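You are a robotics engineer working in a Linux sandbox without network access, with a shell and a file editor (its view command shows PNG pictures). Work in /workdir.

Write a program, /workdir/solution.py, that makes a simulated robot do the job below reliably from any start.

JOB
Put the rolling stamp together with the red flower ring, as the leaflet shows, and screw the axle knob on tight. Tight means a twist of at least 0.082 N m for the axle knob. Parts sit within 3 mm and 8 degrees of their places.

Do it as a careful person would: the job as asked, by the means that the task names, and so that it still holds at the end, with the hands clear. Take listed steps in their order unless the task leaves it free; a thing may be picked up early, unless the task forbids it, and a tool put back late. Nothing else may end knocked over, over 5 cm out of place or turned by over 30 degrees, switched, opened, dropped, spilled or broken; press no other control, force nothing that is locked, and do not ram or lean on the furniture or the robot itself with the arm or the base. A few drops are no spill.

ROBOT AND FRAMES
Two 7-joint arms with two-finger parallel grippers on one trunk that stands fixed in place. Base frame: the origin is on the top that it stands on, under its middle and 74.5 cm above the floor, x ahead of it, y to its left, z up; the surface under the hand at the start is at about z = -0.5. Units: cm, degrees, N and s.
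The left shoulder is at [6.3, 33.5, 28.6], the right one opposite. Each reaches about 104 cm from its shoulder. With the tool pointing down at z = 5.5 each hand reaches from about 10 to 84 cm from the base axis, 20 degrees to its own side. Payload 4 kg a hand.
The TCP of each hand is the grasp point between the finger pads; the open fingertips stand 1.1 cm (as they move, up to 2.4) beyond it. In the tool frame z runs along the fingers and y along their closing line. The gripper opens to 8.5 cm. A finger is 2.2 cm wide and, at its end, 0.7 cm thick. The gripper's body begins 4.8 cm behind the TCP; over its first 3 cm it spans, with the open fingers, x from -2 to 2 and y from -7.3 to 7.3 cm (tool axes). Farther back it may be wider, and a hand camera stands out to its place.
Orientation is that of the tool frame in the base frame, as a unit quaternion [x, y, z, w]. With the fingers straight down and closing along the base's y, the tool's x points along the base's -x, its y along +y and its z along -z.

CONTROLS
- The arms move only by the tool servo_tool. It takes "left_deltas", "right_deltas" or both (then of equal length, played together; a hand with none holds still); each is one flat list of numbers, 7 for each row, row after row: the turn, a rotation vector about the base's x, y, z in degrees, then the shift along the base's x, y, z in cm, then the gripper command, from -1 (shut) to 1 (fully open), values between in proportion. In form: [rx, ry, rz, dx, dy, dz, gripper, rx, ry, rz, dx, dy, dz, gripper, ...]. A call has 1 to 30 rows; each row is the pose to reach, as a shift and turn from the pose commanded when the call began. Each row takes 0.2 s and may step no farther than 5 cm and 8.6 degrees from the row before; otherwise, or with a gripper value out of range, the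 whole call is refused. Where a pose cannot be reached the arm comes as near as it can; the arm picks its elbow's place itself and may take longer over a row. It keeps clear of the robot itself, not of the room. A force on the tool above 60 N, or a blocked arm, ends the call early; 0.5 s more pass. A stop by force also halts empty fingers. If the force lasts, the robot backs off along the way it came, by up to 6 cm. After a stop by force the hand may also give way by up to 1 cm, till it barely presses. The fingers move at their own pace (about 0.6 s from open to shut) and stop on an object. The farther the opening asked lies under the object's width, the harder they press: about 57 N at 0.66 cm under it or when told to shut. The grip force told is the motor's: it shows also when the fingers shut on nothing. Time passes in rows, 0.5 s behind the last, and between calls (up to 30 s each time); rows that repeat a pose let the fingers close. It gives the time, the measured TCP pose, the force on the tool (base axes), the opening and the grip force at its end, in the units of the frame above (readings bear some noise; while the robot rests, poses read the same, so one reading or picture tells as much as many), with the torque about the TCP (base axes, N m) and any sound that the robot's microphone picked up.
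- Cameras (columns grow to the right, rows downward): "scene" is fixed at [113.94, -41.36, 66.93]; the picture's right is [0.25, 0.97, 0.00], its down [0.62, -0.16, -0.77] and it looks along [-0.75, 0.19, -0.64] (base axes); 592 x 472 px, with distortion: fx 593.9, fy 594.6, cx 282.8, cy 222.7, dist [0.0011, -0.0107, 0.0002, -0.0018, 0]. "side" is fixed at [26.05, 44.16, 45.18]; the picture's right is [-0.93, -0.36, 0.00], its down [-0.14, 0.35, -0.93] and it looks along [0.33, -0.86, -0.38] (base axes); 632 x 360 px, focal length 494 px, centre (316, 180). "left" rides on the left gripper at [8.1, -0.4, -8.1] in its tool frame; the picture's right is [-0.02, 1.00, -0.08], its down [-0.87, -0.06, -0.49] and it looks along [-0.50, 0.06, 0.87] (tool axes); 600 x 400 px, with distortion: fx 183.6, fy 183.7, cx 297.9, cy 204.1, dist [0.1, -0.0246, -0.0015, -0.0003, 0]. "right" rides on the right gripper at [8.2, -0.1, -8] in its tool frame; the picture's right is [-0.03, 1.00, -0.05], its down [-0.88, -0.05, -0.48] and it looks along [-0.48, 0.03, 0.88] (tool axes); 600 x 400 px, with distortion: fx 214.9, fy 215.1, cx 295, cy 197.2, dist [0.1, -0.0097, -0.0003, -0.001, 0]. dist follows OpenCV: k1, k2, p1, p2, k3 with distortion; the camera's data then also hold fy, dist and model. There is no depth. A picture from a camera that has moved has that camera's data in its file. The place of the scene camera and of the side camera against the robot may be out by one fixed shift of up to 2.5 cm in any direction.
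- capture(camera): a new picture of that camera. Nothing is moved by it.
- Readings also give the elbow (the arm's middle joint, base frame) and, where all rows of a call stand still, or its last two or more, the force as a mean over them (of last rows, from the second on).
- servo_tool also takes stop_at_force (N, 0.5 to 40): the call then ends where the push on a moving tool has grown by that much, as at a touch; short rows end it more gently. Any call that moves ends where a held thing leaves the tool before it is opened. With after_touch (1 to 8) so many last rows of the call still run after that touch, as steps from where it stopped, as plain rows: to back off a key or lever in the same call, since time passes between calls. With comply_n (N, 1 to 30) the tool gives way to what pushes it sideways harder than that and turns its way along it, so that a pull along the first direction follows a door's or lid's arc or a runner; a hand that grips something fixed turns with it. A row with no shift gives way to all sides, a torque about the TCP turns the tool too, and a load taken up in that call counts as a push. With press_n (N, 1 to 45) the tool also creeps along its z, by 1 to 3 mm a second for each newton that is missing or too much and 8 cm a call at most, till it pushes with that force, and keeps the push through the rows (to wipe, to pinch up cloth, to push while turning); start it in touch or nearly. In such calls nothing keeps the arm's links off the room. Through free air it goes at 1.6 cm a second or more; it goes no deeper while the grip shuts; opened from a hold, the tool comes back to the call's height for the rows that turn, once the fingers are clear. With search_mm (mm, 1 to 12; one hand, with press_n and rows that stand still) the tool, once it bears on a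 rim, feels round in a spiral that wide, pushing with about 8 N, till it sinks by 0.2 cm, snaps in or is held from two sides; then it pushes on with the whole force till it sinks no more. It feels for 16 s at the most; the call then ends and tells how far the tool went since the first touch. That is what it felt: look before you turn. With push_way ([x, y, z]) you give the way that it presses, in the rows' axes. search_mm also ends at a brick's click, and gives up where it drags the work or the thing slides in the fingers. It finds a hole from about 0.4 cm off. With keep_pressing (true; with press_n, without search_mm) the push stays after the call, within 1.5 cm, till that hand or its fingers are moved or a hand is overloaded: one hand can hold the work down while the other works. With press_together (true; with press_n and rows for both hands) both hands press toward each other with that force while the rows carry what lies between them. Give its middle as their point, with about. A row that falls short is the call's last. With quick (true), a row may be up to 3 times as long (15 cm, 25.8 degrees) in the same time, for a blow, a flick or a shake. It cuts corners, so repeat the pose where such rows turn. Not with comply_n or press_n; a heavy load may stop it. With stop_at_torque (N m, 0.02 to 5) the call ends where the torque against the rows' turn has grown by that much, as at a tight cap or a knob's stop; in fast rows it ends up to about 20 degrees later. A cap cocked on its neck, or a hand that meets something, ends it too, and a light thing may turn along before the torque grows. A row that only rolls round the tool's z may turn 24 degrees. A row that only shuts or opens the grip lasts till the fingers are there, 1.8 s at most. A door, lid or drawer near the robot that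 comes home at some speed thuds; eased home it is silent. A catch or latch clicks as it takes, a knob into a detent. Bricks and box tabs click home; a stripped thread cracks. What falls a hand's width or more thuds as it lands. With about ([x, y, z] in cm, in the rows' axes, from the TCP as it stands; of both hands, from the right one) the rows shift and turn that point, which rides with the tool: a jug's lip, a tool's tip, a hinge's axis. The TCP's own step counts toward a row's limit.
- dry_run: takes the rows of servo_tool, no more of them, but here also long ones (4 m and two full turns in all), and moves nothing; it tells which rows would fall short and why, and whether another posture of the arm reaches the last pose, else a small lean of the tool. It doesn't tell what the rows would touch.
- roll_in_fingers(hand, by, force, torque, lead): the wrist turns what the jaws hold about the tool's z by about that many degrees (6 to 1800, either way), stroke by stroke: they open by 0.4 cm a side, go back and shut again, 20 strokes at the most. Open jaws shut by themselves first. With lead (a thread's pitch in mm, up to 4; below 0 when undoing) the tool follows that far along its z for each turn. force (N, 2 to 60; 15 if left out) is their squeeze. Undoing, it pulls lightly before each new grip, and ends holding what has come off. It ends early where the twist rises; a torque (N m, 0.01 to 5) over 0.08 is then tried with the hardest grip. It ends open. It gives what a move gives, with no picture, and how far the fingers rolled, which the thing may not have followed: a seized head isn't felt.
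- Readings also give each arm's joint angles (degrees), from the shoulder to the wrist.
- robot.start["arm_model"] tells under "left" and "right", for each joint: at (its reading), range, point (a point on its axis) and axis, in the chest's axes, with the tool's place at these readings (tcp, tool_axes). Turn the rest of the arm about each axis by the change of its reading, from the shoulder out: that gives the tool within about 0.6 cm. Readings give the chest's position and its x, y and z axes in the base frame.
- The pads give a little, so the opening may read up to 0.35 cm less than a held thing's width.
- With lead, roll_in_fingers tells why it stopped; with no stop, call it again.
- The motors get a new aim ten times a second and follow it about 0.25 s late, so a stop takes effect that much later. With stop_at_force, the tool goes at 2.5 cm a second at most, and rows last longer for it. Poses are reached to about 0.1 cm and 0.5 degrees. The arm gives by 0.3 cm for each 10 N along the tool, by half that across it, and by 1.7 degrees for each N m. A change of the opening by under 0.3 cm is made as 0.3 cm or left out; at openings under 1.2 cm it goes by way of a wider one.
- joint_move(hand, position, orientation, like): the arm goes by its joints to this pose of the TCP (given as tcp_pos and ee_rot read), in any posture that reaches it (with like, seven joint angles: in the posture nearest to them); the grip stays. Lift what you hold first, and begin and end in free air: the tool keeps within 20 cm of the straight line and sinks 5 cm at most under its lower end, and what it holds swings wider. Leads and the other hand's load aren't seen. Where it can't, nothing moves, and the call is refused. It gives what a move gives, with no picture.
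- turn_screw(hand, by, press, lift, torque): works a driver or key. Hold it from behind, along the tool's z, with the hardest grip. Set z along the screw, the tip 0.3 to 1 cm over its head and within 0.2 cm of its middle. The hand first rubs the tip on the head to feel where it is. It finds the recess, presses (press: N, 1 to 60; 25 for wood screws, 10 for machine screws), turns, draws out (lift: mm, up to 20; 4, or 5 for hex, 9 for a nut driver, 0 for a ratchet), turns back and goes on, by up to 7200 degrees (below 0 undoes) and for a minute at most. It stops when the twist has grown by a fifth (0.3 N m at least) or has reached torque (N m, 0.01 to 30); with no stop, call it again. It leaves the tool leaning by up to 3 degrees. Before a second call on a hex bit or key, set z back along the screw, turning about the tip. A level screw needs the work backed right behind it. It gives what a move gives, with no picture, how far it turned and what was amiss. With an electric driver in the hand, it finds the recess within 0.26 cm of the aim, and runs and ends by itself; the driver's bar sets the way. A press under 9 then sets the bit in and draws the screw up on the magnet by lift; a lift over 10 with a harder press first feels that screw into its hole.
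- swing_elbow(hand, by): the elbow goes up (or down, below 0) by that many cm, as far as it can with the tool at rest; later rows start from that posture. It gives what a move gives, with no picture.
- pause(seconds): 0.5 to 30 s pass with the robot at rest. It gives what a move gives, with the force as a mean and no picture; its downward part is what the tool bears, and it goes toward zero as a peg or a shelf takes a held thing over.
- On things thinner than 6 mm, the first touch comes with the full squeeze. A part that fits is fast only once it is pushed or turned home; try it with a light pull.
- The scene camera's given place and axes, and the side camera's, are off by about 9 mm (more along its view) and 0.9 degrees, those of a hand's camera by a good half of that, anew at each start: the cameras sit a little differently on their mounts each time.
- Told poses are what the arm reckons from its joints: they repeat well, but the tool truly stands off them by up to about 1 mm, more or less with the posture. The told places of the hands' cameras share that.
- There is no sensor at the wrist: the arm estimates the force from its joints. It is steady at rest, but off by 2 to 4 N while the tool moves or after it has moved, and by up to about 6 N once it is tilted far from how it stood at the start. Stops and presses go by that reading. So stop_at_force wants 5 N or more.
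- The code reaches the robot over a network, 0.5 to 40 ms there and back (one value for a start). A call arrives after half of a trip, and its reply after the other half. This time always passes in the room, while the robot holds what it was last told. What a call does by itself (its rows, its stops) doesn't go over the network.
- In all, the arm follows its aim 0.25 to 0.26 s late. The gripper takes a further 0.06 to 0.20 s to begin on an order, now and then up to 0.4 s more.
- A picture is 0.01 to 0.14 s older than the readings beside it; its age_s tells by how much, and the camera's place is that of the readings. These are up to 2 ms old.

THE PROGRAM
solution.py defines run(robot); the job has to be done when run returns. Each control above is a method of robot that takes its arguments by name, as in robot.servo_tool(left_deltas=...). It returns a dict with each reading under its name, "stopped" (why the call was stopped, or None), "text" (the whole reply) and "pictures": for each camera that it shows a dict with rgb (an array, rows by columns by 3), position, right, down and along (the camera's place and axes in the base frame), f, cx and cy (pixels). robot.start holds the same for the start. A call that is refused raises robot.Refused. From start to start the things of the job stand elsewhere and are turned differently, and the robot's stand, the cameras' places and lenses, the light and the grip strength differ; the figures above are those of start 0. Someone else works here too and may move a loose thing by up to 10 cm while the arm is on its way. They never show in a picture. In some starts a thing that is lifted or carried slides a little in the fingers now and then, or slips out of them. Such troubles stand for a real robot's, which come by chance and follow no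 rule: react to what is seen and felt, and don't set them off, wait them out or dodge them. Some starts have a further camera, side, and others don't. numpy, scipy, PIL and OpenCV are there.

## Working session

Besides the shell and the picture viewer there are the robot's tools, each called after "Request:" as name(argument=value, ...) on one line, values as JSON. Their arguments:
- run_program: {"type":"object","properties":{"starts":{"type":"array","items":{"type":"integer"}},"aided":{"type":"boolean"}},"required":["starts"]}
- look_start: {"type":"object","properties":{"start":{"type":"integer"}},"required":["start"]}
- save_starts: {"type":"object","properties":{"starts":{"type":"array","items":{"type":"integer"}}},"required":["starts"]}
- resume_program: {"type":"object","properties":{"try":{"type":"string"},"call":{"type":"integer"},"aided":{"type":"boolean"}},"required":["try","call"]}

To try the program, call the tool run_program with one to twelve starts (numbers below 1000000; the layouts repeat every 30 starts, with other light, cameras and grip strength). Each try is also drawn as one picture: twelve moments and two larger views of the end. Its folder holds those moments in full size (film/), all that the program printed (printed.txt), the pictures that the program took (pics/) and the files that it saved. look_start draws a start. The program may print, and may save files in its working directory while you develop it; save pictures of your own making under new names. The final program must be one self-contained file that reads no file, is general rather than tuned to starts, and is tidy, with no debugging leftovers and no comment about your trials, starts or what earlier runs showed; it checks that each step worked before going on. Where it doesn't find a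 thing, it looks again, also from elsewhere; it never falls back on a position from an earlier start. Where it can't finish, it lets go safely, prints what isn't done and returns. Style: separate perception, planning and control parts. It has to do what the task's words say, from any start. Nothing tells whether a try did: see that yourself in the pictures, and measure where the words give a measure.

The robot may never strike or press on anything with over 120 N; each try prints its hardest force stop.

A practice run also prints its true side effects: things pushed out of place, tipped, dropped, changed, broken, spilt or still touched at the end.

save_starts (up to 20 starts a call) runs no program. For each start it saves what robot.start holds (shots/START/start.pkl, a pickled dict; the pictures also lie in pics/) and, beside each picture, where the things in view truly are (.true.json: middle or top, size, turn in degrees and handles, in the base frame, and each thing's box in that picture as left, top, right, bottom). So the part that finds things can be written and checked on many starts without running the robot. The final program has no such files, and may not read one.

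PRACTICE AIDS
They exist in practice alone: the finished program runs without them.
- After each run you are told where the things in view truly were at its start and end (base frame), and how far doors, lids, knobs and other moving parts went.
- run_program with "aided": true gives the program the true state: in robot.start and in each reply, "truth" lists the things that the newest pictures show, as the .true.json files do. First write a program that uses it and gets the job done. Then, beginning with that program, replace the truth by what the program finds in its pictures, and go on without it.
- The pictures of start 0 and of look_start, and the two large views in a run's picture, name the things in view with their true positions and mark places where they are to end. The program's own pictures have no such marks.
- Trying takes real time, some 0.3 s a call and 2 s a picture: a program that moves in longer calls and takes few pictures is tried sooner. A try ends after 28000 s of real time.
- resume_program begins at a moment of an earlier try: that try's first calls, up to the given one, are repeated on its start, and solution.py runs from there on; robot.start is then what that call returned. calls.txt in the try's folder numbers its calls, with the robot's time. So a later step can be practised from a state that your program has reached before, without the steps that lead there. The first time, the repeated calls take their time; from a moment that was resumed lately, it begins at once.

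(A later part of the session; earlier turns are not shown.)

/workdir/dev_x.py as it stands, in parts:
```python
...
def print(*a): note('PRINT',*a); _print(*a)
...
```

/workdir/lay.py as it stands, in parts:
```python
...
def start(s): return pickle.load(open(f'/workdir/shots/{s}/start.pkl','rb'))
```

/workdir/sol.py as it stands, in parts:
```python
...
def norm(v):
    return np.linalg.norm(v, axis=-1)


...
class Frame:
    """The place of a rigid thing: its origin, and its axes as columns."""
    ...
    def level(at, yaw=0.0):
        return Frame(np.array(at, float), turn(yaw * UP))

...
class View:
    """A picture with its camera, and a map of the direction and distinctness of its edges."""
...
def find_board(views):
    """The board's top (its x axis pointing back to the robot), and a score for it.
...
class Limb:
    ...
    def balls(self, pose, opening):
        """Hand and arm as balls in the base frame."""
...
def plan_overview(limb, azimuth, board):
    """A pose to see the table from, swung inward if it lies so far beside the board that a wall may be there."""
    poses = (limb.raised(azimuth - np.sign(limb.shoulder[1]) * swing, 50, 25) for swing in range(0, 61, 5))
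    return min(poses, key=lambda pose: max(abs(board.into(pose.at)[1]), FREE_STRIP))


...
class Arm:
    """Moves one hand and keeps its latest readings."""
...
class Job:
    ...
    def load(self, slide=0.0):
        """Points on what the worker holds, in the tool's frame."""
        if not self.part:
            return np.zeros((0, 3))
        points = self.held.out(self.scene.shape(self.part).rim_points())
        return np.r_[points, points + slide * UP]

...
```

View /workdir/runs/070_start167/film.png

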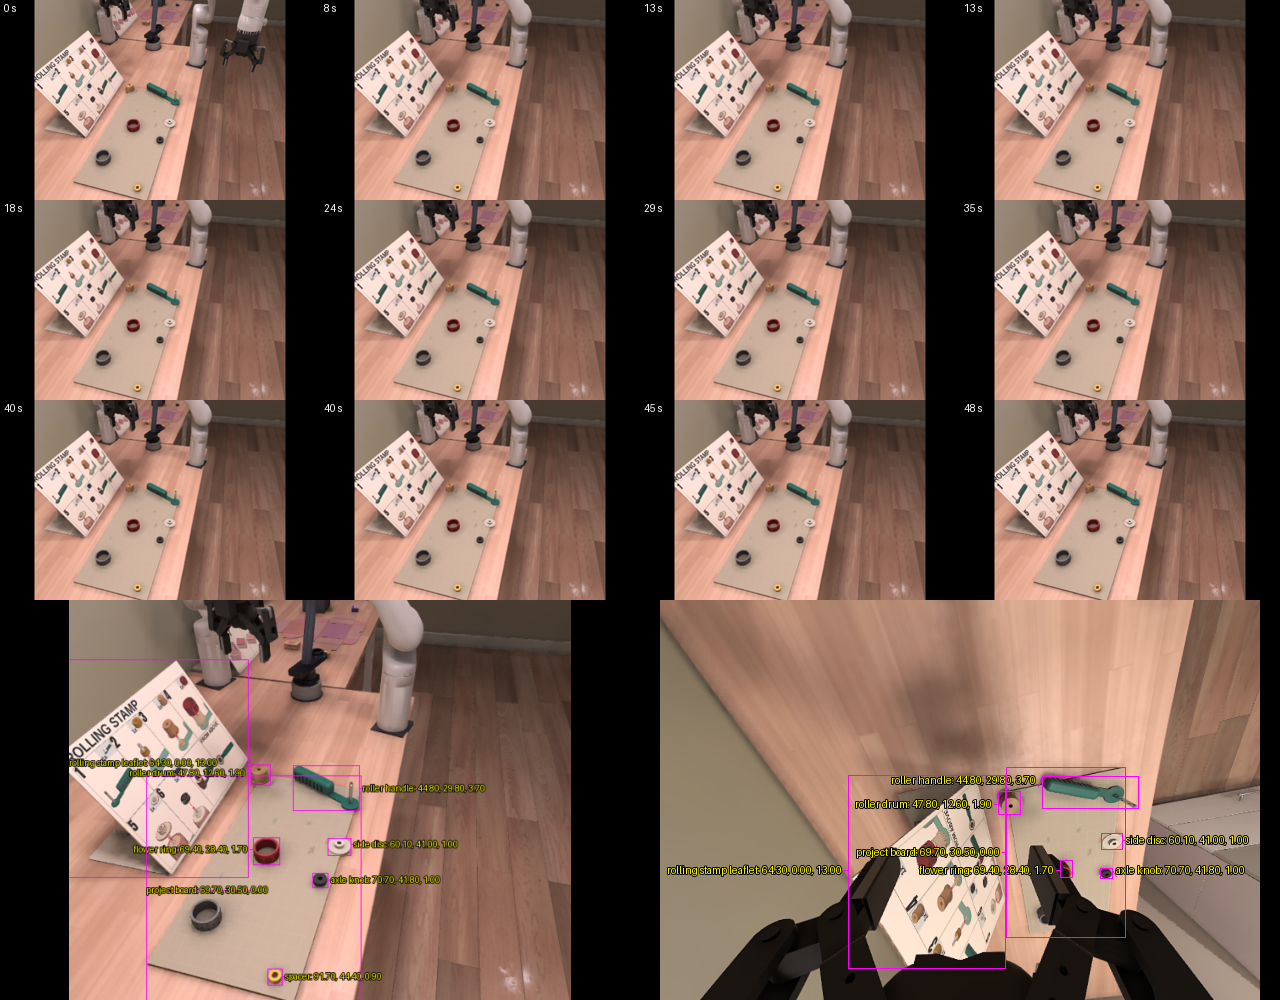

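View /workdir/runs/070_start155/film.png

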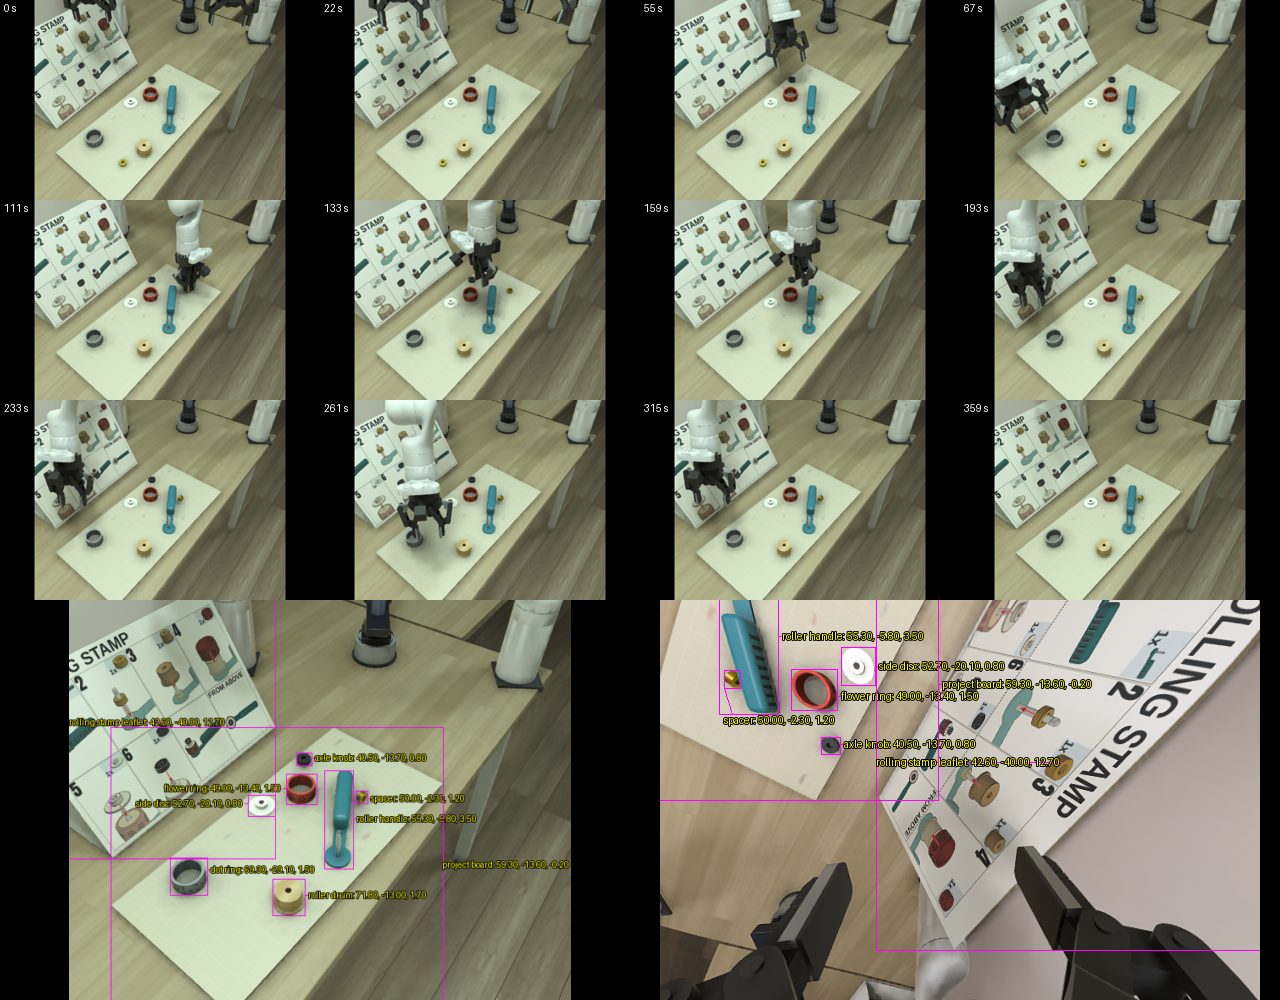

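```bash
cd /workdir && cat src/c_vision.py
```

```text
# ======================================================================================
# Perception: pictures, outlines and fits
# ======================================================================================

def nearest(image, pixels):
    index = np.rint(pixels).astype(int)
    return image[np.clip(index[..., 1], 0, image.shape[0] - 1), np.clip(index[..., 0], 0, image.shape[1] - 1)]


def blur(image, pixels):
    return cv2.GaussianBlur(image, (0, 0), pixels)


class Mount:
    """How a camera truly sits against its told place: a turn and a shift in its own axes."""

    def __init__(self):
        self.error = np.zeros(6)


class View:
    """A picture with its camera, and a map of the direction and distinctness of its edges."""

    def __init__(self, picture, mount=None, tool=None, opening=None):
        u, _, v = np.linalg.svd(np.array([picture['right'], picture['down'], picture['along']]).T)
        self.told = Frame(np.array(picture['position'], float), u @ v)
        self.focal = vec(picture['f'], picture.get('fy', picture['f']))
        self.centre = vec(picture['cx'], picture['cy'])
        self.distortion = picture.get('dist', np.zeros(5))
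        self.mount = mount or Mount()
        self.tool = tool
        self.doubt = 2.5 if tool is None else 0.9   # how far off, in cm, it may place a thing
        self.rgb = blur(np.asarray(picture['rgb'], np.float32), 0.7)
        self.tones = np.log(self.rgb + 25)
        self.edges = self._edge_map()
        self.clear = np.ones(self.rgb.shape[:2], np.uint8)
        self.clear[:3] = self.clear[-3:] = self.clear[:, :3] = self.clear[:, -3:] = 0
        if tool is not None:
            self._mask_fingers(opening)

    @property
    def camera(self):
        return self.told @ Frame(self.mount.error[3:], turn(self.mount.error[:3]))

    def project(self, points):
        """Pixels of these points; far outside the picture for those the lens does not cover."""
        local = self.camera.into(points)
        depth = np.maximum(local[..., 2], 0.1 * np.hypot(local[..., 0], local[..., 1]) + 1e-3)
        x, y = local[..., 0] / depth, local[..., 1] / depth
        k1, k2, p1, p2, k3 = self.distortion
        r2 = np.minimum(x * x + y * y, 3.5)
        gain = 1 + r2 * (k1 + r2 * (k2 + r2 * k3))
        bent = np.stack([x * gain + 2 * p1 * x * y + p2 * (r2 + 2 * x * x),
                         y * gain + 2 * p2 * x * y + p1 * (r2 + 2 * y * y)], -1)
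        return bent * self.focal + self.centre

    def normals(self, points, tangents):
        """Pixels of these edge points, and the unit normals of the edges there."""
        pixels = self.project(points)
        along = self.project(points + 0.02 * tangents) - pixels
        along /= norm(along)[..., None] + 1e-9
        return pixels, along[..., ::-1] * (1, -1)

    def scale(self, point):
        """Pixels for each cm at this point."""
        return self.focal[0] / max(self.camera.into(point)[2], 1.0)

    def sees(self, pixels):
        return nearest(self.clear, pixels) > 0

    def hide(self, points):
        """Leave out of all searches what lies within these points."""
        cv2.fillConvexPoly(self.clear, cv2.convexHull(np.rint(self.project(points)).astype(np.int32)), 0)

    def colours(self, pixels):
        return np.stack([map_coordinates(self.rgb[..., channel], [pixels[..., 1], pixels[..., 0]],
                                         order=1, mode='nearest') for channel in range(3)], -1)

    def edge_support(self, pixels, normals):
        """1 on a distinct edge with this normal, -1 on one across it, 0 where there is none."""
        edges = nearest(self.edges, pixels)
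        nx, ny = normals[..., 0], normals[..., 1]
        return edges[..., 0] * (nx * nx - ny * ny) + edges[..., 1] * 2 * nx * ny

    def _edge_map(self):
        gx, gy = cv2.Scharr(self.tones, -1, 1, 0) / 32, cv2.Scharr(self.tones, -1, 0, 1) / 32
        xx, yy, xy = (gx * gx).sum(2), (gy * gy).sum(2), (gx * gy).sum(2)
        energy = xx + yy
        floor = max(4 * np.median(energy), 0.012 ** 2)
        divisor = np.maximum(energy, 0.6 * cv2.dilate(energy, np.ones((3, 3)))) + floor
        return np.dstack([xx - yy, 2 * xy]) / divisor[..., None]

    def _mask_fingers(self, opening):
        tip, inner = fingertip_reach(opening), opening / 2
        pad = ((-1.2, 1.2), (inner - 0.05, inner + 0.85), (tip - 3.8, tip + 0.1))
        link = ((-1.5, 1.5), (inner - 0.4, inner + 3.3), (tip - 6.5, tip - 3.4))
        knuckle = ((-2.0, 2.0), (0.0, 7.5), (-8.0, -6.0))
        for box, side in itertools.product((pad, link, knuckle), (1, -1)):
            corners = np.array(list(itertools.product(*(np.linspace(*span, 4) for span in box))))
            self.hide(self.tool.out(corners * (1, side, 1)))


def inside(shape, points):
    """Which of these points, given in the shape's frame, lie in its material."""
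    x, y, z = np.moveaxis(points, -1, 0)
    radial = np.hypot(x, y)
    result = np.zeros(z.shape, bool)
    for radius, bore, z0, z1 in shape.tubes:
        result |= (radial < radius - 0.02) & (radial > bore + 0.02) & (z > z0) & (z < z1 - 0.02)
    for x0, x1, half, z0, z1, corner in shape.bars:
        beyond = np.stack([abs(x - (x0 + x1) / 2) - (x1 - x0) / 2, abs(y) - half,
                           abs(z - (z0 + z1) / 2) - (z1 - z0) / 2], -1) + corner + 0.05
        result |= norm(np.maximum(beyond, 0)) <= corner
    return result


def segments(*ends, step=1.0):
    """Points and tangents along straight lines, each given by its two ends."""
    lines = [np.linspace(a, b, int(norm(vec(*b) - a) / step) + 1) for a, b in ends]
    tangents = [np.broadcast_to((line[-1] - line[0]) / norm(line[-1] - line[0]), line.shape) for line in lines]
    return np.concatenate(lines), np.concatenate(tangents)


def rectangle(half, step):
    corners = [(*(vec(*half) * signs), 0) for signs in ((1, 1), (-1, 1), (-1, -1), (1, -1))]
    return segments(*zip(corners, corners[1:] + corners[:1]), step=step)


def tube_edges(tube, eye, scale):
    """The edges of a tube that face the eye, each as (points, tangents, outward directions)."""
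    radius, bore, z0, z1 = tube
    off_axis = norm(eye[:2])
    wall_pixels = scale * (z1 - z0) * off_axis / norm(eye - z1 * UP)
    facing, averted = (z1, z0) if eye[2] > (z0 + z1) / 2 else (z0, z1)
    for r, z, kind in ((radius, facing, 'rim'), (radius, averted, 'foot'), (bore, facing, 'bore')):
        angles = np.linspace(0, 2 * np.pi, int(min(max(2.5 * r * scale, 16), 72)), endpoint=False)
        outward = np.stack([np.cos(angles), np.sin(angles), 0 * angles], -1)
        wall_seen = outward @ eye > radius
        keep = {'rim': ~wall_seen | (wall_pixels > 4), 'foot': wall_seen,
                'bore': np.full(len(angles), bore > 0)}[kind]
        yield r * outward[keep] + z * UP, np.cross(UP, outward[keep]), outward[keep], kind == 'bore'
    if off_axis > radius and wall_pixels > 4:
        heights = np.linspace(z0, z1, int(min(wall_pixels / 2.5, 20)) + 2)[1:-1, None]
        for side in (1, -1):
            outward = way(bearing(eye) + side * np.degrees(np.arccos(radius / off_axis)))
            ones = np.ones_like(heights)
            yield radius * outward + heights * UP, ones * UP, ones * outward, False


def bar_edges(bar, eye):
    """The two long edges of a bar as the eye sees them."""
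    x0, x1, half, z0, z1, corner = bar
    angles = np.radians(np.arange(5, 360, 10))
    outward = np.stack([0 * angles, np.cos(angles), np.sin(angles)], -1)
    section = (np.sign(outward) * (0, half - corner, (z1 - z0) / 2 - corner) + corner * outward
               + (z0 + z1) / 2 * UP)
    sight = np.arctan2(section[:, 1] - eye[1], eye[2] - section[:, 2])
    steps = np.arange(x0 + corner + 0.4, x1 - corner, 0.4)[:, None]
    ones = np.ones_like(steps)
    for k in (sight.argmin(), sight.argmax()):
        sideways = vec(0, np.sign(section[k, 1]), 0)
        yield section[k] + steps * (1, 0, 0), ones * (1, 0, 0), ones * sideways, False


def sheet_edges(half, eye):
    """The edges of a flat top whose side faces are hidden from the eye."""
    points, tangents = rectangle(half, 1.0)
    outward = np.cross(tangents, UP)
    keep = ((eye - points) * outward).sum(1) < 0
    yield points[keep], tangents[keep], outward[keep], False


@dataclass
class Outline:
    """Points on the edges of a shape that a view shows, in the shape's frame."""
    points: np.ndarray
    tangents: np.ndarray
    outward: np.ndarray
    group: np.ndarray       # edges of one group grow or shrink together

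    @staticmethod
    def of(shape, place, view):
        eye = place.into(view.camera.at)
        scale = view.scale(place.out(shape.height / 2 * UP))
        solids = ([tube_edges(tube, eye, scale) for tube in shape.tubes]
                  + [bar_edges(bar, eye) for bar in shape.bars]
                  + [sheet_edges(half, eye) for half in shape.sheets])
        edges = [(points, tangents, outward, np.full(len(points), 2 * k + is_bore))
                 for k, solid in enumerate(solids) for points, tangents, outward, is_bore in solid]
        whole = Outline(*(np.concatenate(column) for column in zip(*edges)))
        rays = (eye - whole.points) / norm(eye - whole.points)[:, None]
        marched = whole.points[:, None] + np.arange(0.08, 9, 0.12)[:, None] * rays[:, None]
        return whole.only(~inside(shape, marched).any(1))

    def only(self, keep):
        return Outline(self.points[keep], self.tangents[keep], self.outward[keep], self.group[keep])

    def seen(self, place, view):
        return view.normals(place.out(self.points), self.tangents @ place.axes.T)


def support(shape, place, view, least=0.5):
    """How well the picture's edges bear out the shape at this place, from about 0 to 1."""
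    pixels, normals = Outline.of(shape, place, view).seen(place, view)
    seen = view.sees(pixels)
    return (view.edge_support(pixels, normals) * seen).sum() / max(seen.sum(), least * len(seen), 1)


def best_shift(view, pixels, normals, reach):
    """The shift in the picture, up to reach pixels, that lays an outline best on its edges."""
    steps = np.arange(-int(reach), int(reach) + 1)
    shifts = np.stack(np.meshgrid(steps, steps), -1)
    moved = pixels + shifts[:, :, None]
    score = (view.edge_support(moved, normals) * view.sees(moved)).mean(-1)
    score = blur(score, 0.7) - 0.05 * (norm(shifts) / max(reach, 1)) ** 2
    return shifts.reshape(-1, 2)[score.argmax()]


def find_edges(view, pixels, normals, reach):
    """The nearby edge along each normal: its pixel, and its weight (0 where there is none)."""
    steps = np.arange(-reach - 0.75, reach + 0.76, 0.25)
    profile = view.colours(pixels[:, None] + steps[:, None] * normals[:, None])
    slope, steps = norm(profile[:, 6:] - profile[:, :-6]) / 1.5, steps[3:-3]
    peaks = (slope[:, 1:-1] >= slope[:, :-2]) & (slope[:, 1:-1] > slope[:, 2:])
    best = (peaks * slope[:, 1:-1] * np.exp(-(steps[1:-1] / reach) ** 2)).argmax(1) + 1
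    before, top, after = (slope[np.arange(len(best)), best + k] for k in (-1, 0, 1))
    offset = steps[best] + 0.125 * np.clip((after - before) / (2 * top - before - after + 1e-6), -1, 1)
    found = pixels + offset[:, None] * normals
    aligned = np.clip(view.edge_support(found, normals) * 1.5, 0, 1)
    return found, peaks.any(1) * view.sees(found) * aligned * top / np.hypot(top, 5.0)


def match(shape, place, view, search, least=0.7):
    """The shift in pixels that lays a shape's outline on the picture's edges, and its support there.

    The support is None where the picture shows less than the least share of the outline.
    """
    pixels, normals = Outline.of(shape, place, view).seen(place, view)
    if view.sees(pixels).mean() < least:
        return np.zeros(2), None
    shift = best_shift(view, pixels, normals, min(search * view.scale(place.at), 35))
    found, weight = find_edges(view, pixels + shift, normals, 2.0)
    gaps = ((found - pixels - shift) * normals).sum(1)
    shift = shift + np.linalg.lstsq(weight[:, None] * normals, weight * gaps, rcond=1e-3)[0]
    return shift, view.edge_support(pixels + shift, normals)[view.sees(pixels + shift)].mean()


def calibrate(mount, places, views, search):
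    """Correct a camera's mount till its views agree on where the parts stand; returns their places."""
    marks = []
    for (k, (part, place)), view in itertools.product(enumerate(places.items()), views):
        shift, borne_out = match(part.shape, place, view, search)
        if (borne_out or 0) > 0.45:
            middle = place.out((4, 0, 1.5) if part is HANDLE else part.shape.height * 0.75 * UP)
            marks.append((k, view, middle, view.project(middle) + shift))

    def misfit(state):
        mount.error, moves = state[:6], state[6:].reshape(-1, 3)
        errors = np.ravel([view.project(middle + moves[k]) - pixel for k, view, middle, pixel in marks]) / 0.5
        return np.r_[errors, state[:6] / 0.6, moves.ravel()]

    state = np.r_[mount.error, np.zeros(3 * len(places))]
    for loss in ('soft_l1', 'cauchy'):
        state = least_squares(misfit, state, loss=loss, f_scale=1.5, max_nfev=25).x
    mount.error = state[:6]
    return {part: place.shifted(move) for (part, place), move in zip(places.items(), state[6:].reshape(-1, 3))}


def fit(shape, place, views, slack, search=1.2):
    """Move a shape till its outlines lie on the edges of all views.

    slack: the spread of the first guess along and about the axes of the base (3 shifts, 3 turns).
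    search: how far off, in cm, an outline is sought in each picture.
    Returns the place, and the support for it in the worst of the views.
    """
    groups = 2 * len(shape.tubes + shape.bars + shape.sheets)
    spread = np.r_[slack, [0.04] * groups]
    state = np.zeros(len(spread))

    def apply(state):
        values = state * spread
        return Frame(place.at + values[:3], turn(values[3:6]) @ place.axes), values[6:]

    def model(outline, moved, growth):
        return moved.out(outline.points + growth[outline.group, None] * outline.outward)

    def misfit(state):
        moved, growth = apply(state)
        errors = np.concatenate([
            ((view.project(model(outline, moved, growth)) - found) * normals).sum(1) * weight
            for view, outline, found, normals, weight in matches]) / noise
        return np.r_[np.sign(errors) * np.sqrt(np.log1p(errors ** 2)), state]

    for shift_reach, edge_reach, noise in ((search, 0, 3.0), (0.2, 2.5, 1.0), (0, 2.0, 0.6), (0, 1.5, 0.5)):
        moved, growth = apply(state)
        matches = []
        for view in views:
            outline = Outline.of(shape, moved, view)
            found, normals = view.normals(model(outline, moved, growth), outline.tangents @ moved.axes.T)
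            weight = view.sees(found)
            if shift_reach:
                reach = min(shift_reach * view.scale(moved.at), 35)
                found = found + best_shift(view, found, normals, reach)
            if edge_reach:
                found, weight = find_edges(view, found, normals, edge_reach)
            matches.append((view, outline, found, normals, weight))
        state = least_squares(misfit, state, method='lm', max_nfev=8 * len(state)).x
    moved, _ = apply(state)
    return moved, min(support(shape, moved, view) for view in views)
```

```bash
cd /workdir && cat src/d_search.py; ls shots | wc -l; ls shots | tr '\n' ' '; cat devlib.py
```

```text
# ======================================================================================
# Perception: finding things on the table
# ======================================================================================

class Plan:
    """A level grid on which pictures are laid out to search them for a figure."""

    def __init__(self, frame, half, cell):
        self.cell = cell
        x, y = np.meshgrid(*(np.arange(-h, h + cell / 2, cell) for h in half))
        self.points = frame.out(np.stack([x, y, 0 * x], -1))

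    def pixels(self, view, height=0.0):
        return view.project(self.points + height * UP).astype(np.float32)

    def steps(self, view):
        """The direction of a view's colour steps along x and y, weak ones shortened."""
        pixels = self.pixels(view)
        seen = view.sees(pixels).astype(np.float32)
        tones = cv2.remap(view.tones, pixels, None, cv2.INTER_LINEAR)
        tones -= 0.6 * tones.mean(2, keepdims=True)
        gy, gx = np.gradient(blur(tones, 1.2), axis=(0, 1))
        gain = cv2.erode(seen, np.ones((5, 5))) / np.sqrt((gx * gx + gy * gy).sum(2) + 0.015 ** 2)
        return gx * gain[..., None], gy * gain[..., None], seen

    def edges(self, view, height):
        """A view's edge map as it lies on the plane at this height, and where the view sees it."""
        pixels = self.pixels(view, height)
        c, s = np.moveaxis(cv2.remap(view.edges, pixels, None, cv2.INTER_LINEAR), -1, 0)
        angle = np.arctan2(s, c) / 2
        normal = np.stack([np.cos(angle), np.sin(angle)], -1)
        gy, gx = ((change * normal).sum(-1) for change in np.gradient(pixels, axis=(0, 1)))
        seen = view.sees(pixels).astype(np.float32)
        strength = seen * np.hypot(c, s) / (gx * gx + gy * gy + 1e-9)
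        return strength * (gx * gx - gy * gy), strength * 2 * gx * gy, seen

    def gather(self, layer, offsets, weights=1.0):
        """For each grid point, the weighted sum of the layer at these offsets from it."""
        cells = np.rint(offsets[:, 1::-1] / self.cell).astype(int)
        reach = abs(cells).max()
        kernel = np.zeros((2 * reach + 1,) * 2, np.float32)
        np.add.at(kernel, tuple((cells + reach).T), weights)
        return cv2.filter2D(layer, -1, kernel, borderType=cv2.BORDER_CONSTANT)

    def pool(self, views, sums, counts=(), least=1.0):
        """The mean of a score over several views, each allowed to be a little off."""
        windows = (np.ones((2 * int(view.doubt / self.cell) + 1,) * 2) for view in views)
        total = sum(0.8 * cv2.dilate(summed, window) + 0.2 * summed for summed, window in zip(sums, windows))
        return total / (sum(counts) + least)


def find_board(views):
    """The board's top (its x axis pointing back to the robot), and a score for it.

    The board is the rectangle with one and the same colour step all round it.
    """
    plan = Plan(Frame.level((50, 0, 0)), (65, 100), 0.5)
    layers = [plan.steps(view) for view in views]
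    points, tangents = rectangle(BOARD_HALF, 0.5)
    weights = 1 + abs(tangents[:, 1])
    best = -np.inf, None
    for yaw in np.arange(90, 270, 2.0):
        axes = turn(yaw * UP)
        offsets, (nx, ny, _) = points @ axes.T, (np.cross(UP, tangents) @ axes.T).T * weights
        sums = [norm(plan.gather(gx, offsets, nx) + plan.gather(gy, offsets, ny)) for gx, gy, _ in layers]
        score = plan.pool(views, sums, [plan.gather(seen, offsets, weights) for *_, seen in layers], sum(weights))
        if score.max() > best[0]:
            best = score.max(), Frame(plan.points.reshape(-1, 3)[score.argmax()], axes)
    return best[::-1]


def align(view, shown, board):
    """Shift a view's camera so that the board comes to its place, if the view shows it near there."""
    if norm(board.at - shown.at) < BOARD_HALF[1]:
        view.told = view.told.shifted(board.at - shown.at)


def on_leaflet(x, up):
    """A point of the leaflet's face, in a frame in the middle of its front foot."""
    return x, up * np.sin(np.radians(LEAFLET_LEAN)), up * np.cos(np.radians(LEAFLET_LEAN))


def leaflet_scorer(view):
    """A function that tells how well the view shows the leaflet at each of some feet, turned by some axes."""
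    spots, half = np.array([on_leaflet(*spot) for spot in LEAFLET_PRINT]), LEAFLET_HALF_WIDTH
    lines, tangents = segments(
        *[(on_leaflet(-half, up), on_leaflet(half, up)) for up in (0.3, 14.2, 27.3, LEAFLET_LENGTH)],
        *[(on_leaflet(x, 1), on_leaflet(x, 27)) for x in (-half, -10, 0, 10, half)], step=3.0)
    brightness = view.tones[..., 0] + view.tones[..., 1]
    darkness = np.clip(blur(cv2.dilate(brightness, np.ones((19, 19))), 4) - blur(brightness, 3), 0, 1.2)
    darkness -= blur(darkness, 15)
    soft = copy.copy(view)
    soft.edges = blur(view.edges, 2.0) - blur(view.edges, 10)

    def score(feet, axes):
        pixels = view.project(feet[..., None, :] + spots @ axes.T)
        found = (nearest(darkness, pixels) * view.sees(pixels)).mean(-1)
        pixels, normals = view.normals(feet[..., None, :] + lines @ axes.T, tangents @ axes.T)
        found += (soft.edge_support(pixels, normals) * view.sees(pixels)).mean(-1)
        sight = (view.camera.at - feet) @ axes - spots.mean(0)
        facing = sight @ np.cross((1, 0, 0), on_leaflet(0, 1)) / norm(sight)
        return found * np.clip(2.5 * facing - 0.25, 0, 1)

    return score


def find_leaflet(board, views):
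    """The leaflet, which stands at one of the board's long sides."""
    scorers = [leaflet_scorer(view) for view in views]
    best = -np.inf, None
    for side, swing in itertools.product((0, 180), np.arange(-28, 28.1, 2)):
        plan = Plan(board @ Frame(22 * way(side + 90) - BOARD_THICKNESS * UP), (26, 11), 0.75)
        axes = turn((board.yaw + side + swing) * UP)
        score = plan.pool(views, [scorer(plan.points, axes) for scorer in scorers])
        nearest_end = abs(board.into(plan.points)[..., 1]) - LEAFLET_HALF_WIDTH / 2 * abs(way(swing)[1])
        score[nearest_end < BOARD_HALF[1] - 2] = 0
        if score.max() > best[0]:
            best = score.max(), Frame(plan.points.reshape(-1, 3)[score.argmax()], axes)
    return best[1]


def likeness(part, tones):
    """How like the part's colour these tones are, from 0 to 1."""
    red, green, blue = np.moveaxis(tones, -1, 0)
    tints = np.stack([red - green, blue - green, (red + green + blue) / 3], -1)
    return (1 / (1 + (norm((tints - part.tint[:3]) / TINT_SPREAD) / part.tint[3]) ** 4)).astype(np.float32)


def top_face(part):
    radius, bore, _, top = part.shape.tubes[0 if part is HANDLE else -1]
    return np.vstack([circle(r) for r in np.linspace(max(bore, AXLE_RADIUS), radius, 4)[1:3]]) + top * UP


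def colour_match(part, place, view):
    return np.median(likeness(part, nearest(view.tones, view.project(place.out(top_face(part))))))


def part_map(plan, view, part):
    """For each grid point: how well the view shows the part standing there, and how much of it."""
    rims = [(r, top) for *radii, _, top in part.shape.tubes for r in radii if r > 0]
    length = 48 * sum(r for r, _ in rims)
    edges = seen = 0
    for radius, top in rims:
        straight_on, diagonal, clear = plan.edges(view, top)
        (x, y, _), offsets = circle(1.0).T, circle(radius)
        edges += (plan.gather(straight_on, offsets, x * x - y * y)
                  + plan.gather(diagonal, offsets, 2 * x * y)) * radius / length
        seen += plan.gather(clear, offsets) * radius / length
    face = top_face(part)
    colour = cv2.remap(likeness(part, view.tones), plan.pixels(view, face[0, 2]), None, cv2.INTER_LINEAR)
    return np.maximum(edges, 0) * plan.gather(colour, face) / len(face), seen


def grip_colour(handle, view):
    """How much of the handle's colour a view shows along its grip at this place, from 0 to 1."""
    along = [(x, y, 0.5 if x < 6.5 else 3.0) for x in np.arange(3, 17, 0.5) for y in (-0.5, 0.5)]
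    pixels = view.project(handle.out(along))
    return (likeness(HANDLE, nearest(view.tones, pixels)) * view.sees(pixels)).mean()


def handle_yaw(foot, views):
    """The way from the axle to the grip, roughly."""
    yaws = np.arange(0, 360, 2.0)
    score = [sum(grip_colour(Frame.level(foot, yaw), view) for view in views) for yaw in yaws]
    return yaws[sum(np.roll(score, k) for k in (-2, -1, 0, 1, 2)).argmax()]


def turned_to_fit(handle, views):
    """The handle's place, turned about its axle to where the views show its grip, if they do."""
    grip = Shape(bars=HANDLE.shape.bars[1:])
    turns = [Frame.level(handle.at, handle.yaw + by) for by in np.arange(-45, 45.1, 0.5)]
    score = [sum(support(grip, place, view, 1.0) * grip_colour(place, view) for view in views) for place in turns]
    return turns[np.argmax(score)] if max(score) > 0.15 else handle


def centred(shape, place, view):
    """The place, shifted a little on its level till the shape's outline fits the view."""
    return fit(shape, place, [view], (0.2, 0.2, 0.001, 0.001, 0.001, 0.001), search=0.15)[0]


class Scene:
    """What is known of the table and of the things on it."""

    def __init__(self, board, leaflet):
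        self.board, self.leaflet = board, leaflet
        self.places = {}        # of the handle and of the parts that lie about
        self.stacked = {}       # the parts on the axle, from the bottom up, with the heights of their feet

    def shape(self, part):
        """A part's shape; the handle's includes what has been put on it."""
        return sum((p.shape.raised(z) for p, z in self.stacked.items() if part is HANDLE), part.shape)

    def inset(self, points):
        """How far inside the board's edge these points lie."""
        return (BOARD_HALF - abs(self.board.into(points)[..., :2])).min(-1)

    def ground(self, points, margin=0.0):
        return self.board.at[2] - BOARD_THICKNESS * (self.inset(points) < -margin)

    def posts(self, *left_out):
        return [post for part, place in self.places.items() if part not in left_out
                for post in posts(self.shape(part), place)]

    def marks(self, part):
        """What to search for to find a part: for the handle, its topmost part or, if that is gone, the next."""
        stack = [replace(top, shape=top.shape.raised(z)) for top, z in self.stacked.items() if part is HANDLE]
        return [part, *stack][-2:]

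    def search(self, parts, plan, views):
        """The likeliest place of each part on the plan, with its score; no two things share a place on the ground."""
        scores = {}
        for part in parts:
            scores[part] = np.max([plan.pool(views, *zip(*(part_map(plan, view, mark) for view in views)), least=0.5)
                                   for mark in self.marks(part)], 0)
            scores[part][self.behind_leaflet(plan.points)] = 0
        found, taken, low = {}, self.posts(*parts), plan.points[..., 2] < self.board.at[2] + 2
        while scores:
            for part, (x, y, radius, _) in itertools.product(scores, taken):
                scores[part][low & (norm(plan.points[..., :2] - (x, y)) < radius + part.shape.radius - 1.0)] = 0
            part = max(scores, key=lambda part: scores[part].max())
            score = scores.pop(part)
            foot = plan.points.reshape(-1, 3)[score.argmax()]
            place = Frame.level(foot, handle_yaw(foot, views) if part is HANDLE else 0.0)
            found[part], taken = (place, score.max()), posts(part.shape, place)
        return found

    def take_stock(self, views, mount):
        """Find all things, correct the camera's mount and the board's place by them, and do both once more."""
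        for searches in ((1.8, 0.5), (0.8, 0.4)):
            found = self.search(LOOSE_THINGS, Plan(self.board, BOARD_HALF + 13, 0.15), views)
            self.places = {part: place for part, (place, _) in found.items()}
            for search in searches:
                self.places = calibrate(mount, self.places, views, search)
            rise = np.median([place.at[2] for place in self.places.values()]) - self.board.at[2]
            self.board, _ = fit(BOARD, self.board.shifted(rise * UP), views, (1.5, 1.5, 0.001, 0.001, 0.001, 1.5), 1.6)
        for view in views:
            self.track(view)

    def refind(self, parts, plan, views, least=0.0):
        """Note the places of those parts that the views bear out somewhere on the plan; returns these parts."""
        missing = set(parts)
        for part, (guess, score) in self.search(parts, plan, views).items() if views else ():
            if score > least and (place := self.settle(part, guess, views, missing)):
                self.places[part] = place
                missing.remove(part)
        return set(parts) - missing

    def behind_leaflet(self, points):
        x, y, _ = np.moveaxis(self.leaflet.into(points), -1, 0)
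        return (y > 0.5) & (abs(x) < LEAFLET_HALF_WIDTH + y)

    def may_lean(self, part, place):
        """Whether a part at this place may rest on the board's edge or on another thing."""
        return self.inset(place.at) < 2.0 or any(norm(place.at[:2] - (x, y)) < radius + part.shape.radius
                                                 for x, y, radius, _ in self.posts(part))

    def settle(self, part, place, views, missing=()):
        """A part's place as the views show it near there; None if they don't bear it out or it is another's."""
        shape, least = self.shape(part), 0.4 if part is HANDLE else 0.7
        shown = [view for view in views if match(shape, place, view, 0.0, least)[1] is not None]
        if not shown:
            return None
        if part is HANDLE:
            place, _ = fit(shape, place, shown, (1, 1, 0.3, 0.01, 0.01, 3))
            place, borne_out = fit(shape, turned_to_fit(place, shown), shown, (1, 1, 0.3, 0.01, 0.01, 3))
            return place if borne_out > 0.42 else None
        lean = 10.0 if self.may_lean(part, place) else 0.01
        place, borne_out = fit(shape, place, shown, (1, 1, 0.3, lean, lean, 0.01))
        alike = max(colour_match(part, place, view) for view in shown)
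        free = all(norm(self.places[other].at - place.at) > 1.0 for other in self.places.keys() - {part, *missing})
        return place if borne_out > 0.42 and alike > 0.15 and free else None

    def hide_nearer(self, part, view):
        """Leave out of a view the things that may cover some of a part."""
        eye = view.camera.at[:2]
        for x, y, radius, top in self.posts(part):
            if norm(eye - (x, y)) < norm(eye - self.places[part].at[:2]):
                view.hide(np.vstack([circle(radius, 12) + (x, y, z) for z in (self.board.at[2], top)]))

    def measure(self, part, views):
        """A part's exact place from close views, the first of them from over it; None if it is not there."""
        if part is not HANDLE:
            self.hide_nearer(part, views[-1])
        place = self.settle(part, self.places[part], views)
        if place is None or place.tilt > 5:
            return place
        ground = self.ground(place.out((part.along, 0, 0)), margin=0.6)
        level = place.at[2] if place.at[2] > ground + 0.35 else ground
        return centred(self.shape(part), Frame.level((*place.at[:2], level), place.yaw), views[0])

    def measure_axle(self, view):
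        """The handle's exact place from a view down its axle; None if it is not there."""
        place = self.settle(HANDLE, self.places[HANDLE], [view])
        if place is None:
            return None
        top = KNOB.shape.raised(self.stacked[KNOB]) if KNOB in self.stacked else AXLE_FACE
        return centred(top, Frame.level((*place.at[:2], self.board.at[2]), place.yaw), view)

    def round_axle(self, part, view):
        """Whether a view down the axle shows the part's rim round it."""
        rim = Shape(tuple((r, 0, *heights) for r, _, *heights in part.shape.tubes)).raised(self.stacked[part])
        return match(rim, self.places[HANDLE], view, 0.15, least=0.0)[1] > 0.3

    def track(self, view):
        """Notice which things have been moved, as far as this view shows them."""
        for part, place in self.places.items():
            _, borne_out = match(self.shape(part), place, view, 0.5)
            if borne_out is not None and borne_out < 0.3 and view.scale(place.at) > 6:
                self.refind([part], Plan(Frame.level(place.at), (12, 12), 0.15), [view], least=0.2)
159
0 1 10 100 101 102 103 104 105 106 107 108 109 11 110 111 112 113 114 115 116 12 121 122 123 126 127 128 13 131 135 136 14 15 16 17 18 19 2 20 21 22 23 24 25 26 27 28 29 3 30 300 303 304 306 308 31 310 311 313 314 317 319 32 320 321 322 323 324 325 33 330 333 334 336 338 34 340 343 344 347 35 350 351 352 353 354 36 360 363 368 37 370 373 374 38 381 382 384 39 390 398 4 400 410 411 412 414 420 428 430 440 441 442 444 450 470 471 472 474 480 5 500 501 502 504 510 530 531 532 534 540 560 561 562 564 570 590 591 592 594 6 7 78 79 8 81 84 85 89 9 90 91 92 94 96 97 98 99 import numpy as np, pickle
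from scipy.spatial.transform import Rotation as Rot
def down(yaw, tilt=0):
    return Rot.from_euler('z', yaw, degrees=True)*Rot.from_euler('y', -tilt, degrees=True)*Rot.from_quat([1,0,0,0])
class Dev:
    def __init__(s, robot, h):
        s.robot=robot; s.h=h; s.r=robot.start; s.log=[]; s.sync(); s.g=1.0
        s.truth={t['name']:t for t in robot.start.get('truth',[])}
    def sync(s):
        s.p=np.array(s.r[s.h+'_tcp_pos']); s.R=Rot.from_quat(s.r[s.h+'_ee_rot'])
    def upd(s,r):
        for t in r.get('truth',[]): s.truth[t['name']]=t
    def show(s,tag=''):
        r=s.r;h=s.h
        print(tag,'t',r['clock'],'p',r[h+'_tcp_pos'],'F',r[h+'_force'],'T',r[h+'_torque'],'w',r[h+'_gripper_width'],r[h+'_gripper_force'],'q',r[h+'_joint angles'],r['stopped'])
    def extra(s):
        std=('clock','left_','right_','chest','left joints','right joints')
        print('   ',[l for l in s.r['text'].split('\n') if not l.startswith(std)])
    def move(s,p=None,R=None,g=None,step=4,rstep=8,hold=0,**kw):
        p=s.p if p is None else np.array(p,float); R=s.R if R is None else R
        if g is not None: s.g=g
        rv=(R*s.R.inv()).as_rotvec(degrees=True); d=p-s.p
        n=int(max(np.linalg.norm(rv)/rstep,np.linalg.norm(d)/step))+1
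        rows=[]
        for i in list(range(1,n+1))+[n]*hold: rows+=[*(rv*i/n),*(d*i/n),s.g]
        s.r=s.robot.servo_tool(**{s.h+'_deltas':[float(x) for x in rows]},**kw); s.upd(s.r)
        s.p,s.R=p,R
        if s.r['stopped'] or 'press_n' in kw or np.linalg.norm(np.array(s.r[s.h+'_tcp_pos'])-p)>0.5: s.sync(); s.show('resync'); s.extra()
        return s.r
    def jump(s,p,R,like=(0,20,0,90,0,70,0)):
        s.r=s.robot.joint_move(hand=s.h,position=[float(x) for x in p],orientation=list(R.as_quat()),like=list(like)); s.upd(s.r)
        s.p,s.R=np.array(p,float),R
    def snap(s,tag,cam=None):
        cam=cam or s.h
        r=s.robot.capture(camera=cam); s.upd(r)
        e=dict(tag=tag,pic=r['pictures'][cam],r={k:v for k,v in s.r.items() if k not in('pictures','truth')},truth=dict(s.truth),h=s.h,cmd=(s.p.copy(),s.R.as_quat()))
        s.log.append(e); return e
    def save(s): pickle.dump(s.log,open('log.pkl','wb'))
    def axle(s):
        t=s.truth['roller handle']; a=np.radians(t['yaw'])
        return np.array(t['centre'][:2])-7.65*np.array([np.cos(a),np.sin(a)])
```

Request:
save_starts(starts=[167,137,197,77,47,227,257,155,169,170,171,172,173,174,175,176,177,178,179,180])

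```text
shots/167: start.pkl, pics/000_scene.true.json, pics/000_right.true.json, pics/000_left.true.json, pics/000_side.true.json
shots/137: start.pkl, pics/000_scene.true.json, pics/000_right.true.json, pics/000_left.true.json, pics/000_side.true.json
shots/197: start.pkl, pics/000_scene.true.json, pics/000_right.true.json, pics/000_left.true.json, pics/000_side.true.json
shots/77: start.pkl, pics/000_scene.true.json, pics/000_right.true.json, pics/000_left.true.json, pics/000_side.true.json
shots/47: start.pkl, pics/000_scene.true.json, pics/000_right.true.json, pics/000_left.true.json, pics/000_side.true.json
shots/227: start.pkl, pics/000_scene.true.json, pics/000_right.true.json, pics/000_left.true.json, pics/000_side.true.json
shots/257: start.pkl, pics/000_scene.true.json, pics/000_right.true.json, pics/000_left.true.json, pics/000_side.true.json
shots/155: start.pkl, pics/000_scene.true.json, pics/000_right.true.json, pics/000_left.true.json, pics/000_side.true.json
shots/169: start.pkl, pics/000_scene.true.json, pics/000_right.true.json, pics/000_left.true.json, pics/000_side.true.json
shots/170: start.pkl, pics/000_scene.true.json, pics/000_right.true.json, pics/000_left.true.json, pics/000_side.true.json
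shots/171: start.pkl, pics/000_scene.true.json, pics/000_right.true.json, pics/000_left.true.json, pics/000_side.true.json
shots/172: start.pkl, pics/000_scene.true.json, pics/000_right.true.json, pics/000_left.true.json, pics/000_side.true.json
shots/173: start.pkl, pics/000_scene.true.json, pics/000_right.true.json, pics/000_left.true.json, pics/000_side.true.json
shots/174: start.pkl, pics/000_scene.true.json, pics/000_right.true.json, pics/000_left.true.json, pics/000_side.true.json
shots/175: start.pkl, pics/000_scene.true.json, pics/000_right.true.json, pics/000_left.true.json, pics/000_side.true.json
shots/176: start.pkl, pics/000_scene.true.json, pics/000_right.true.json, pics/000_left.true.json, pics/000_side.true.json
shots/177: start.pkl, pics/000_scene.true.json, pics/000_right.true.json, pics/000_left.true.json, pics/000_side.true.json
shots/178: start.pkl, pics/000_scene.true.json, pics/000_right.true.json, pics/000_left.true.json, pics/000_side.true.json
shots/179: start.pkl, pics/000_scene.true.json, pics/000_right.true.json, pics/000_left.true.json, pics/000_side.true.json
shots/180: start.pkl, pics/000_scene.true.json, pics/000_right.true.json, pics/000_left.true.json, pics/000_side.true.json
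```

```bash
cd /workdir && grep -l plan_overview t*.py; cat $(grep -l plan_overview t*.py | tail -1); nproc
```

```text
2
```

```bash
cd /workdir && export OMP_NUM_THREADS=1 && python - <<'E'
import pickle
t=pickle.load(open('truths.pkl','rb'))
print(type(t), list(t.keys())[:40] if isinstance(t,dict) else len(t))
k=list(t.keys())[0]; print(t[k] if len(str(t[k]))<1500 else str(t[k])[:1500])
E
cat shots/167/pics/000_scene.true.json | head -c 900; echo; ls -t t*.py | head -5; cat t47.py | head -40
```

```text
<class 'dict'> [0, 1, 2, 3, 4, 5, 6, 7, 8, 9, 10, 11, 12, 13, 14, 15, 16, 17, 18, 19, 20, 21, 22, 23, 24, 25, 26, 27, 28, 29]
{'roller handle': {'name': 'roller handle', 'centre': [52.4, -22.5, 3.5], 'size': [19.7, 4.4, 6.7], 'yaw': 109.0, 'tilt': 0, 'foot_top_z': [0.2, 6.8], 'box': [111, 150, 211, 198]}, 'spacer': {'name': 'spacer', 'centre': [66.9, -46.3, 0.7], 'size': [2.2, 2.1, 1.0], 'yaw': 84.0, 'tilt': 0, 'foot_top_z': [0.2, 1.2], 'box': [71, 228, 87, 238]}, 'roller drum': {'name': 'roller drum', 'centre': [34.6, -14.4, 1.7], 'size': [4.9, 4.9, 3.1], 'yaw': -53.0, 'tilt': 0, 'foot_top_z': [0.2, 3.3], 'box': [154, 52, 194, 89]}, 'flower ring': {'name': 'flower ring', 'centre': [42.9, -33.2, 1.5], 'size': [5.3, 5.3, 2.6], 'yaw': -170.0, 'tilt': 0, 'foot_top_z': [0.2, 2.8], 'box': [51, 106, 103, 141]}, 'side disc': {'name': 'side disc', 'centre': [25.9, -19.9, 0.8], 'size': [4.9, 4.9, 1.2], 'yaw': 165.0, 'tilt': 0, 'foot_top_z': [0.2, 1.4], 'box': [97, -14, 137, 20]}, 'axle knob': {'name': 'axle knob', 'centre': [67.2, -32.6, 0.8], 'size': [2.8, 2.8, 1.3], 'yaw': -97.0, 'tilt': 0, 'foot_top_z': [0.2, 1.5], 'box': [136, 225, 152, 236]}, 'dot ring': {'name': 'dot ring', 'centre': [57.4, -48.9, 1.5], 'size': [5.3, 5.3, 2.6], 'yaw': 130.0, 'tilt': 0, 'foot_top_z': [0.2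, 2.8], 'box': [11, 186, 58, 214]}, 'project board': {'name': 'project board', 'centre': [51.9, -31.4, -0.2], 'size': [55.0, 26.0, 0.7], 'yaw': 130.0, 'tilt': 0, 'foot_top_z': [-0.5, 0.2], 'box': [-11, -3, 259, 268]}, 'rolling stamp leaflet': {'name': 'rolling stamp leaflet', 'centre': [33.9, -54.2, 12.7], 'size': [42.0, 19.3, 26.5], 'y
{"time_s": 0.0, "things": [{"name": "roller handle", "centre": [44.8, 29.8, 3.7], "size": [19.7, 4.4, 6.7], "yaw": -102.0, "tilt": 0, "foot_top_z": [0.4, 7.1], "box": [264, 195, 342, 248]}, {"name": "spacer", "centre": [91.7, 44.4, 0.9], "size": [2.2, 2.1, 1.0], "yaw": -67.0, "tilt": 0, "foot_top_z": [0.4, 1.4], "box": [234, 435, 251, 454]}, {"name": "roller drum", "centre": [47.8, 12.6, 1.9], "size": [4.9, 4.9, 3.1], "yaw": 21.0, "tilt": 0, "foot_top_z": [0.4, 3.5], "box": [214, 194, 237, 218]}, {"name": "flower ring", "centre": [69.4, 28.4, 1.7], "size": [5.3, 5.3, 2.6], "yaw": -138.0, "tilt": 0, "foot_top_z": [0.4, 3.0], "box": [217, 280, 248, 312]}, {"name": "side disc", "centre": [60.1, 41.0, 1.0], "size": [4.9, 4.9, 1.2], "yaw": -129.0, "tilt": 0, "foot_top_z": [0.4, 1.6], "box": [305, 281, 332, 301]}, {"name": "axle knob", "centre": [70.7, 41.8, 1.0], "size": [2.8, 2.8, 1.3], "yaw
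t59.py
t58.py
t57.py
t56.py
t55.py
from show import *
# knob's turn against the handle between the first look (on the axle's tip) and the end
for r in sys.argv[1:]:
  out=[]
  for d in sorted(glob.glob('runs/%s*'%r)):
    L=load(d[5:]); y=[]
    for e in L:
        T=e['truth']
        if 'axle knob' in T and 'roller handle' in T and e['stacked'] and 'axle knob' in e['stacked']:
            y.append((e['stacked']['axle knob'] if isinstance(e['stacked'],dict) else 0,T['axle knob']['yaw']-T['roller handle']['yaw']))
    if len(y)>2:
        y0=[b for a,b in y if a>6.64] or [y[0][1]]
        out.append('%s:%d,%d'%(d[14:],wrap(y[-2][1]-y0[-1]),wrap(y[-1][1]-y0[-1])))
  print(r,*out)
```

```bash
cd /workdir && export OMP_NUM_THREADS=1 && cat > t60.py <<'E'
import pickle,glob,sys,os
from sol import *
from multiprocessing import Pool
T=pickle.load(open('truths.pkl','rb'))
class R:
    def __init__(s,st): s.start=st
def f(n):
    st=pickle.load(open('shots/%d/start.pkl'%n,'rb'))
    g,sc=find_board([View(st['pictures']['scene'])])
    arms=[Arm(R(st),s) for s in('left','right')]
    hv=[View(st['pictures'][a.side],a.mount,a.tool,a.width) for a in arms]
    g2,sc2=find_board([View(st['pictures']['scene'])]+hv)
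    return n,(g.at,g.axes),sc,(g2.at,g2.axes),sc2
if __name__=='__main__':
    ns=sorted(int(x) for x in os.listdir('shots'))
    with Pool(2) as p: res=p.map(f,ns)
    pickle.dump(res,open('guess.pkl','wb'))
E
time python t60.py
cat > t61.py <<'E'
from t60 import *
for n,g,sc,g2,sc2 in pickle.load(open('guess.pkl','rb')):
    st=pickle.load(open('shots/%d/start.pkl'%n,'rb')); g=Frame(*g); g2=Frame(*g2)
    b=T[n%30].get('project board')
    tb=Frame.level(b['centre'],b['yaw']) if b else None
    arms=[Arm(R(st),s) for s in('left','right')]
    ps=[plan_overview(a.limb,a.limb.rest.heading,g) for a in arms]
    e=norm((g.at-tb.at)[:2]) if b else -1; e2=norm((g2.at-tb.at)[:2]) if b else -1
    B=[a.limb.balls(p,8.5) for a,p in zip(arms,ps)]
    gap=(norm(B[0][:,None,:3]-B[1][:,:3])-B[0][:,3:]-B[1][:,3]).min()
    if e>5 or e2>5 or gap<8: print(n,n%30,'err %.1f sc %.2f | %.1f %.2f'%(e,sc,e2,sc2),'gap %.1f'%gap,[(round(a.limb.rest.heading),round(p.heading)) for a,p in zip(arms,ps)])
E
python t61.py
```

```text
Still running in the background as job /tmp/bash_jobs.1000/f9f9a09ffd38 (pid 20299).
```

```bash
cat /tmp/bash_jobs.1000/f9f9a09ffd38/stdout /tmp/bash_jobs.1000/f9f9a09ffd38/stderr
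```

```text
6 6 err 7.0 sc 0.27 | 0.2 0.49 gap 28.1 [(27, 27), (52, 52)]
78 18 err 9.2 sc 0.31 | 50.5 0.34 gap 28.1 [(37, 17), (52, 52)]
91 1 err 6.0 sc 0.34 | 1.1 0.51 gap 26.9 [(-38, -38), (-5, -5)]
167 17 err 72.5 sc 0.26 | 0.5 0.36 gap 1.8 [(36, -24), (48, 53)]
338 8 err 48.9 sc 0.28 | 0.4 0.42 gap 13.2 [(-37, -37), (-17, 13)]
343 13 err 5.6 sc 0.28 | 0.6 0.44 gap 28.6 [(33, 33), (52, 52)]

real	14m38.228s
user	27m48.245s
sys	0m1.506s
```

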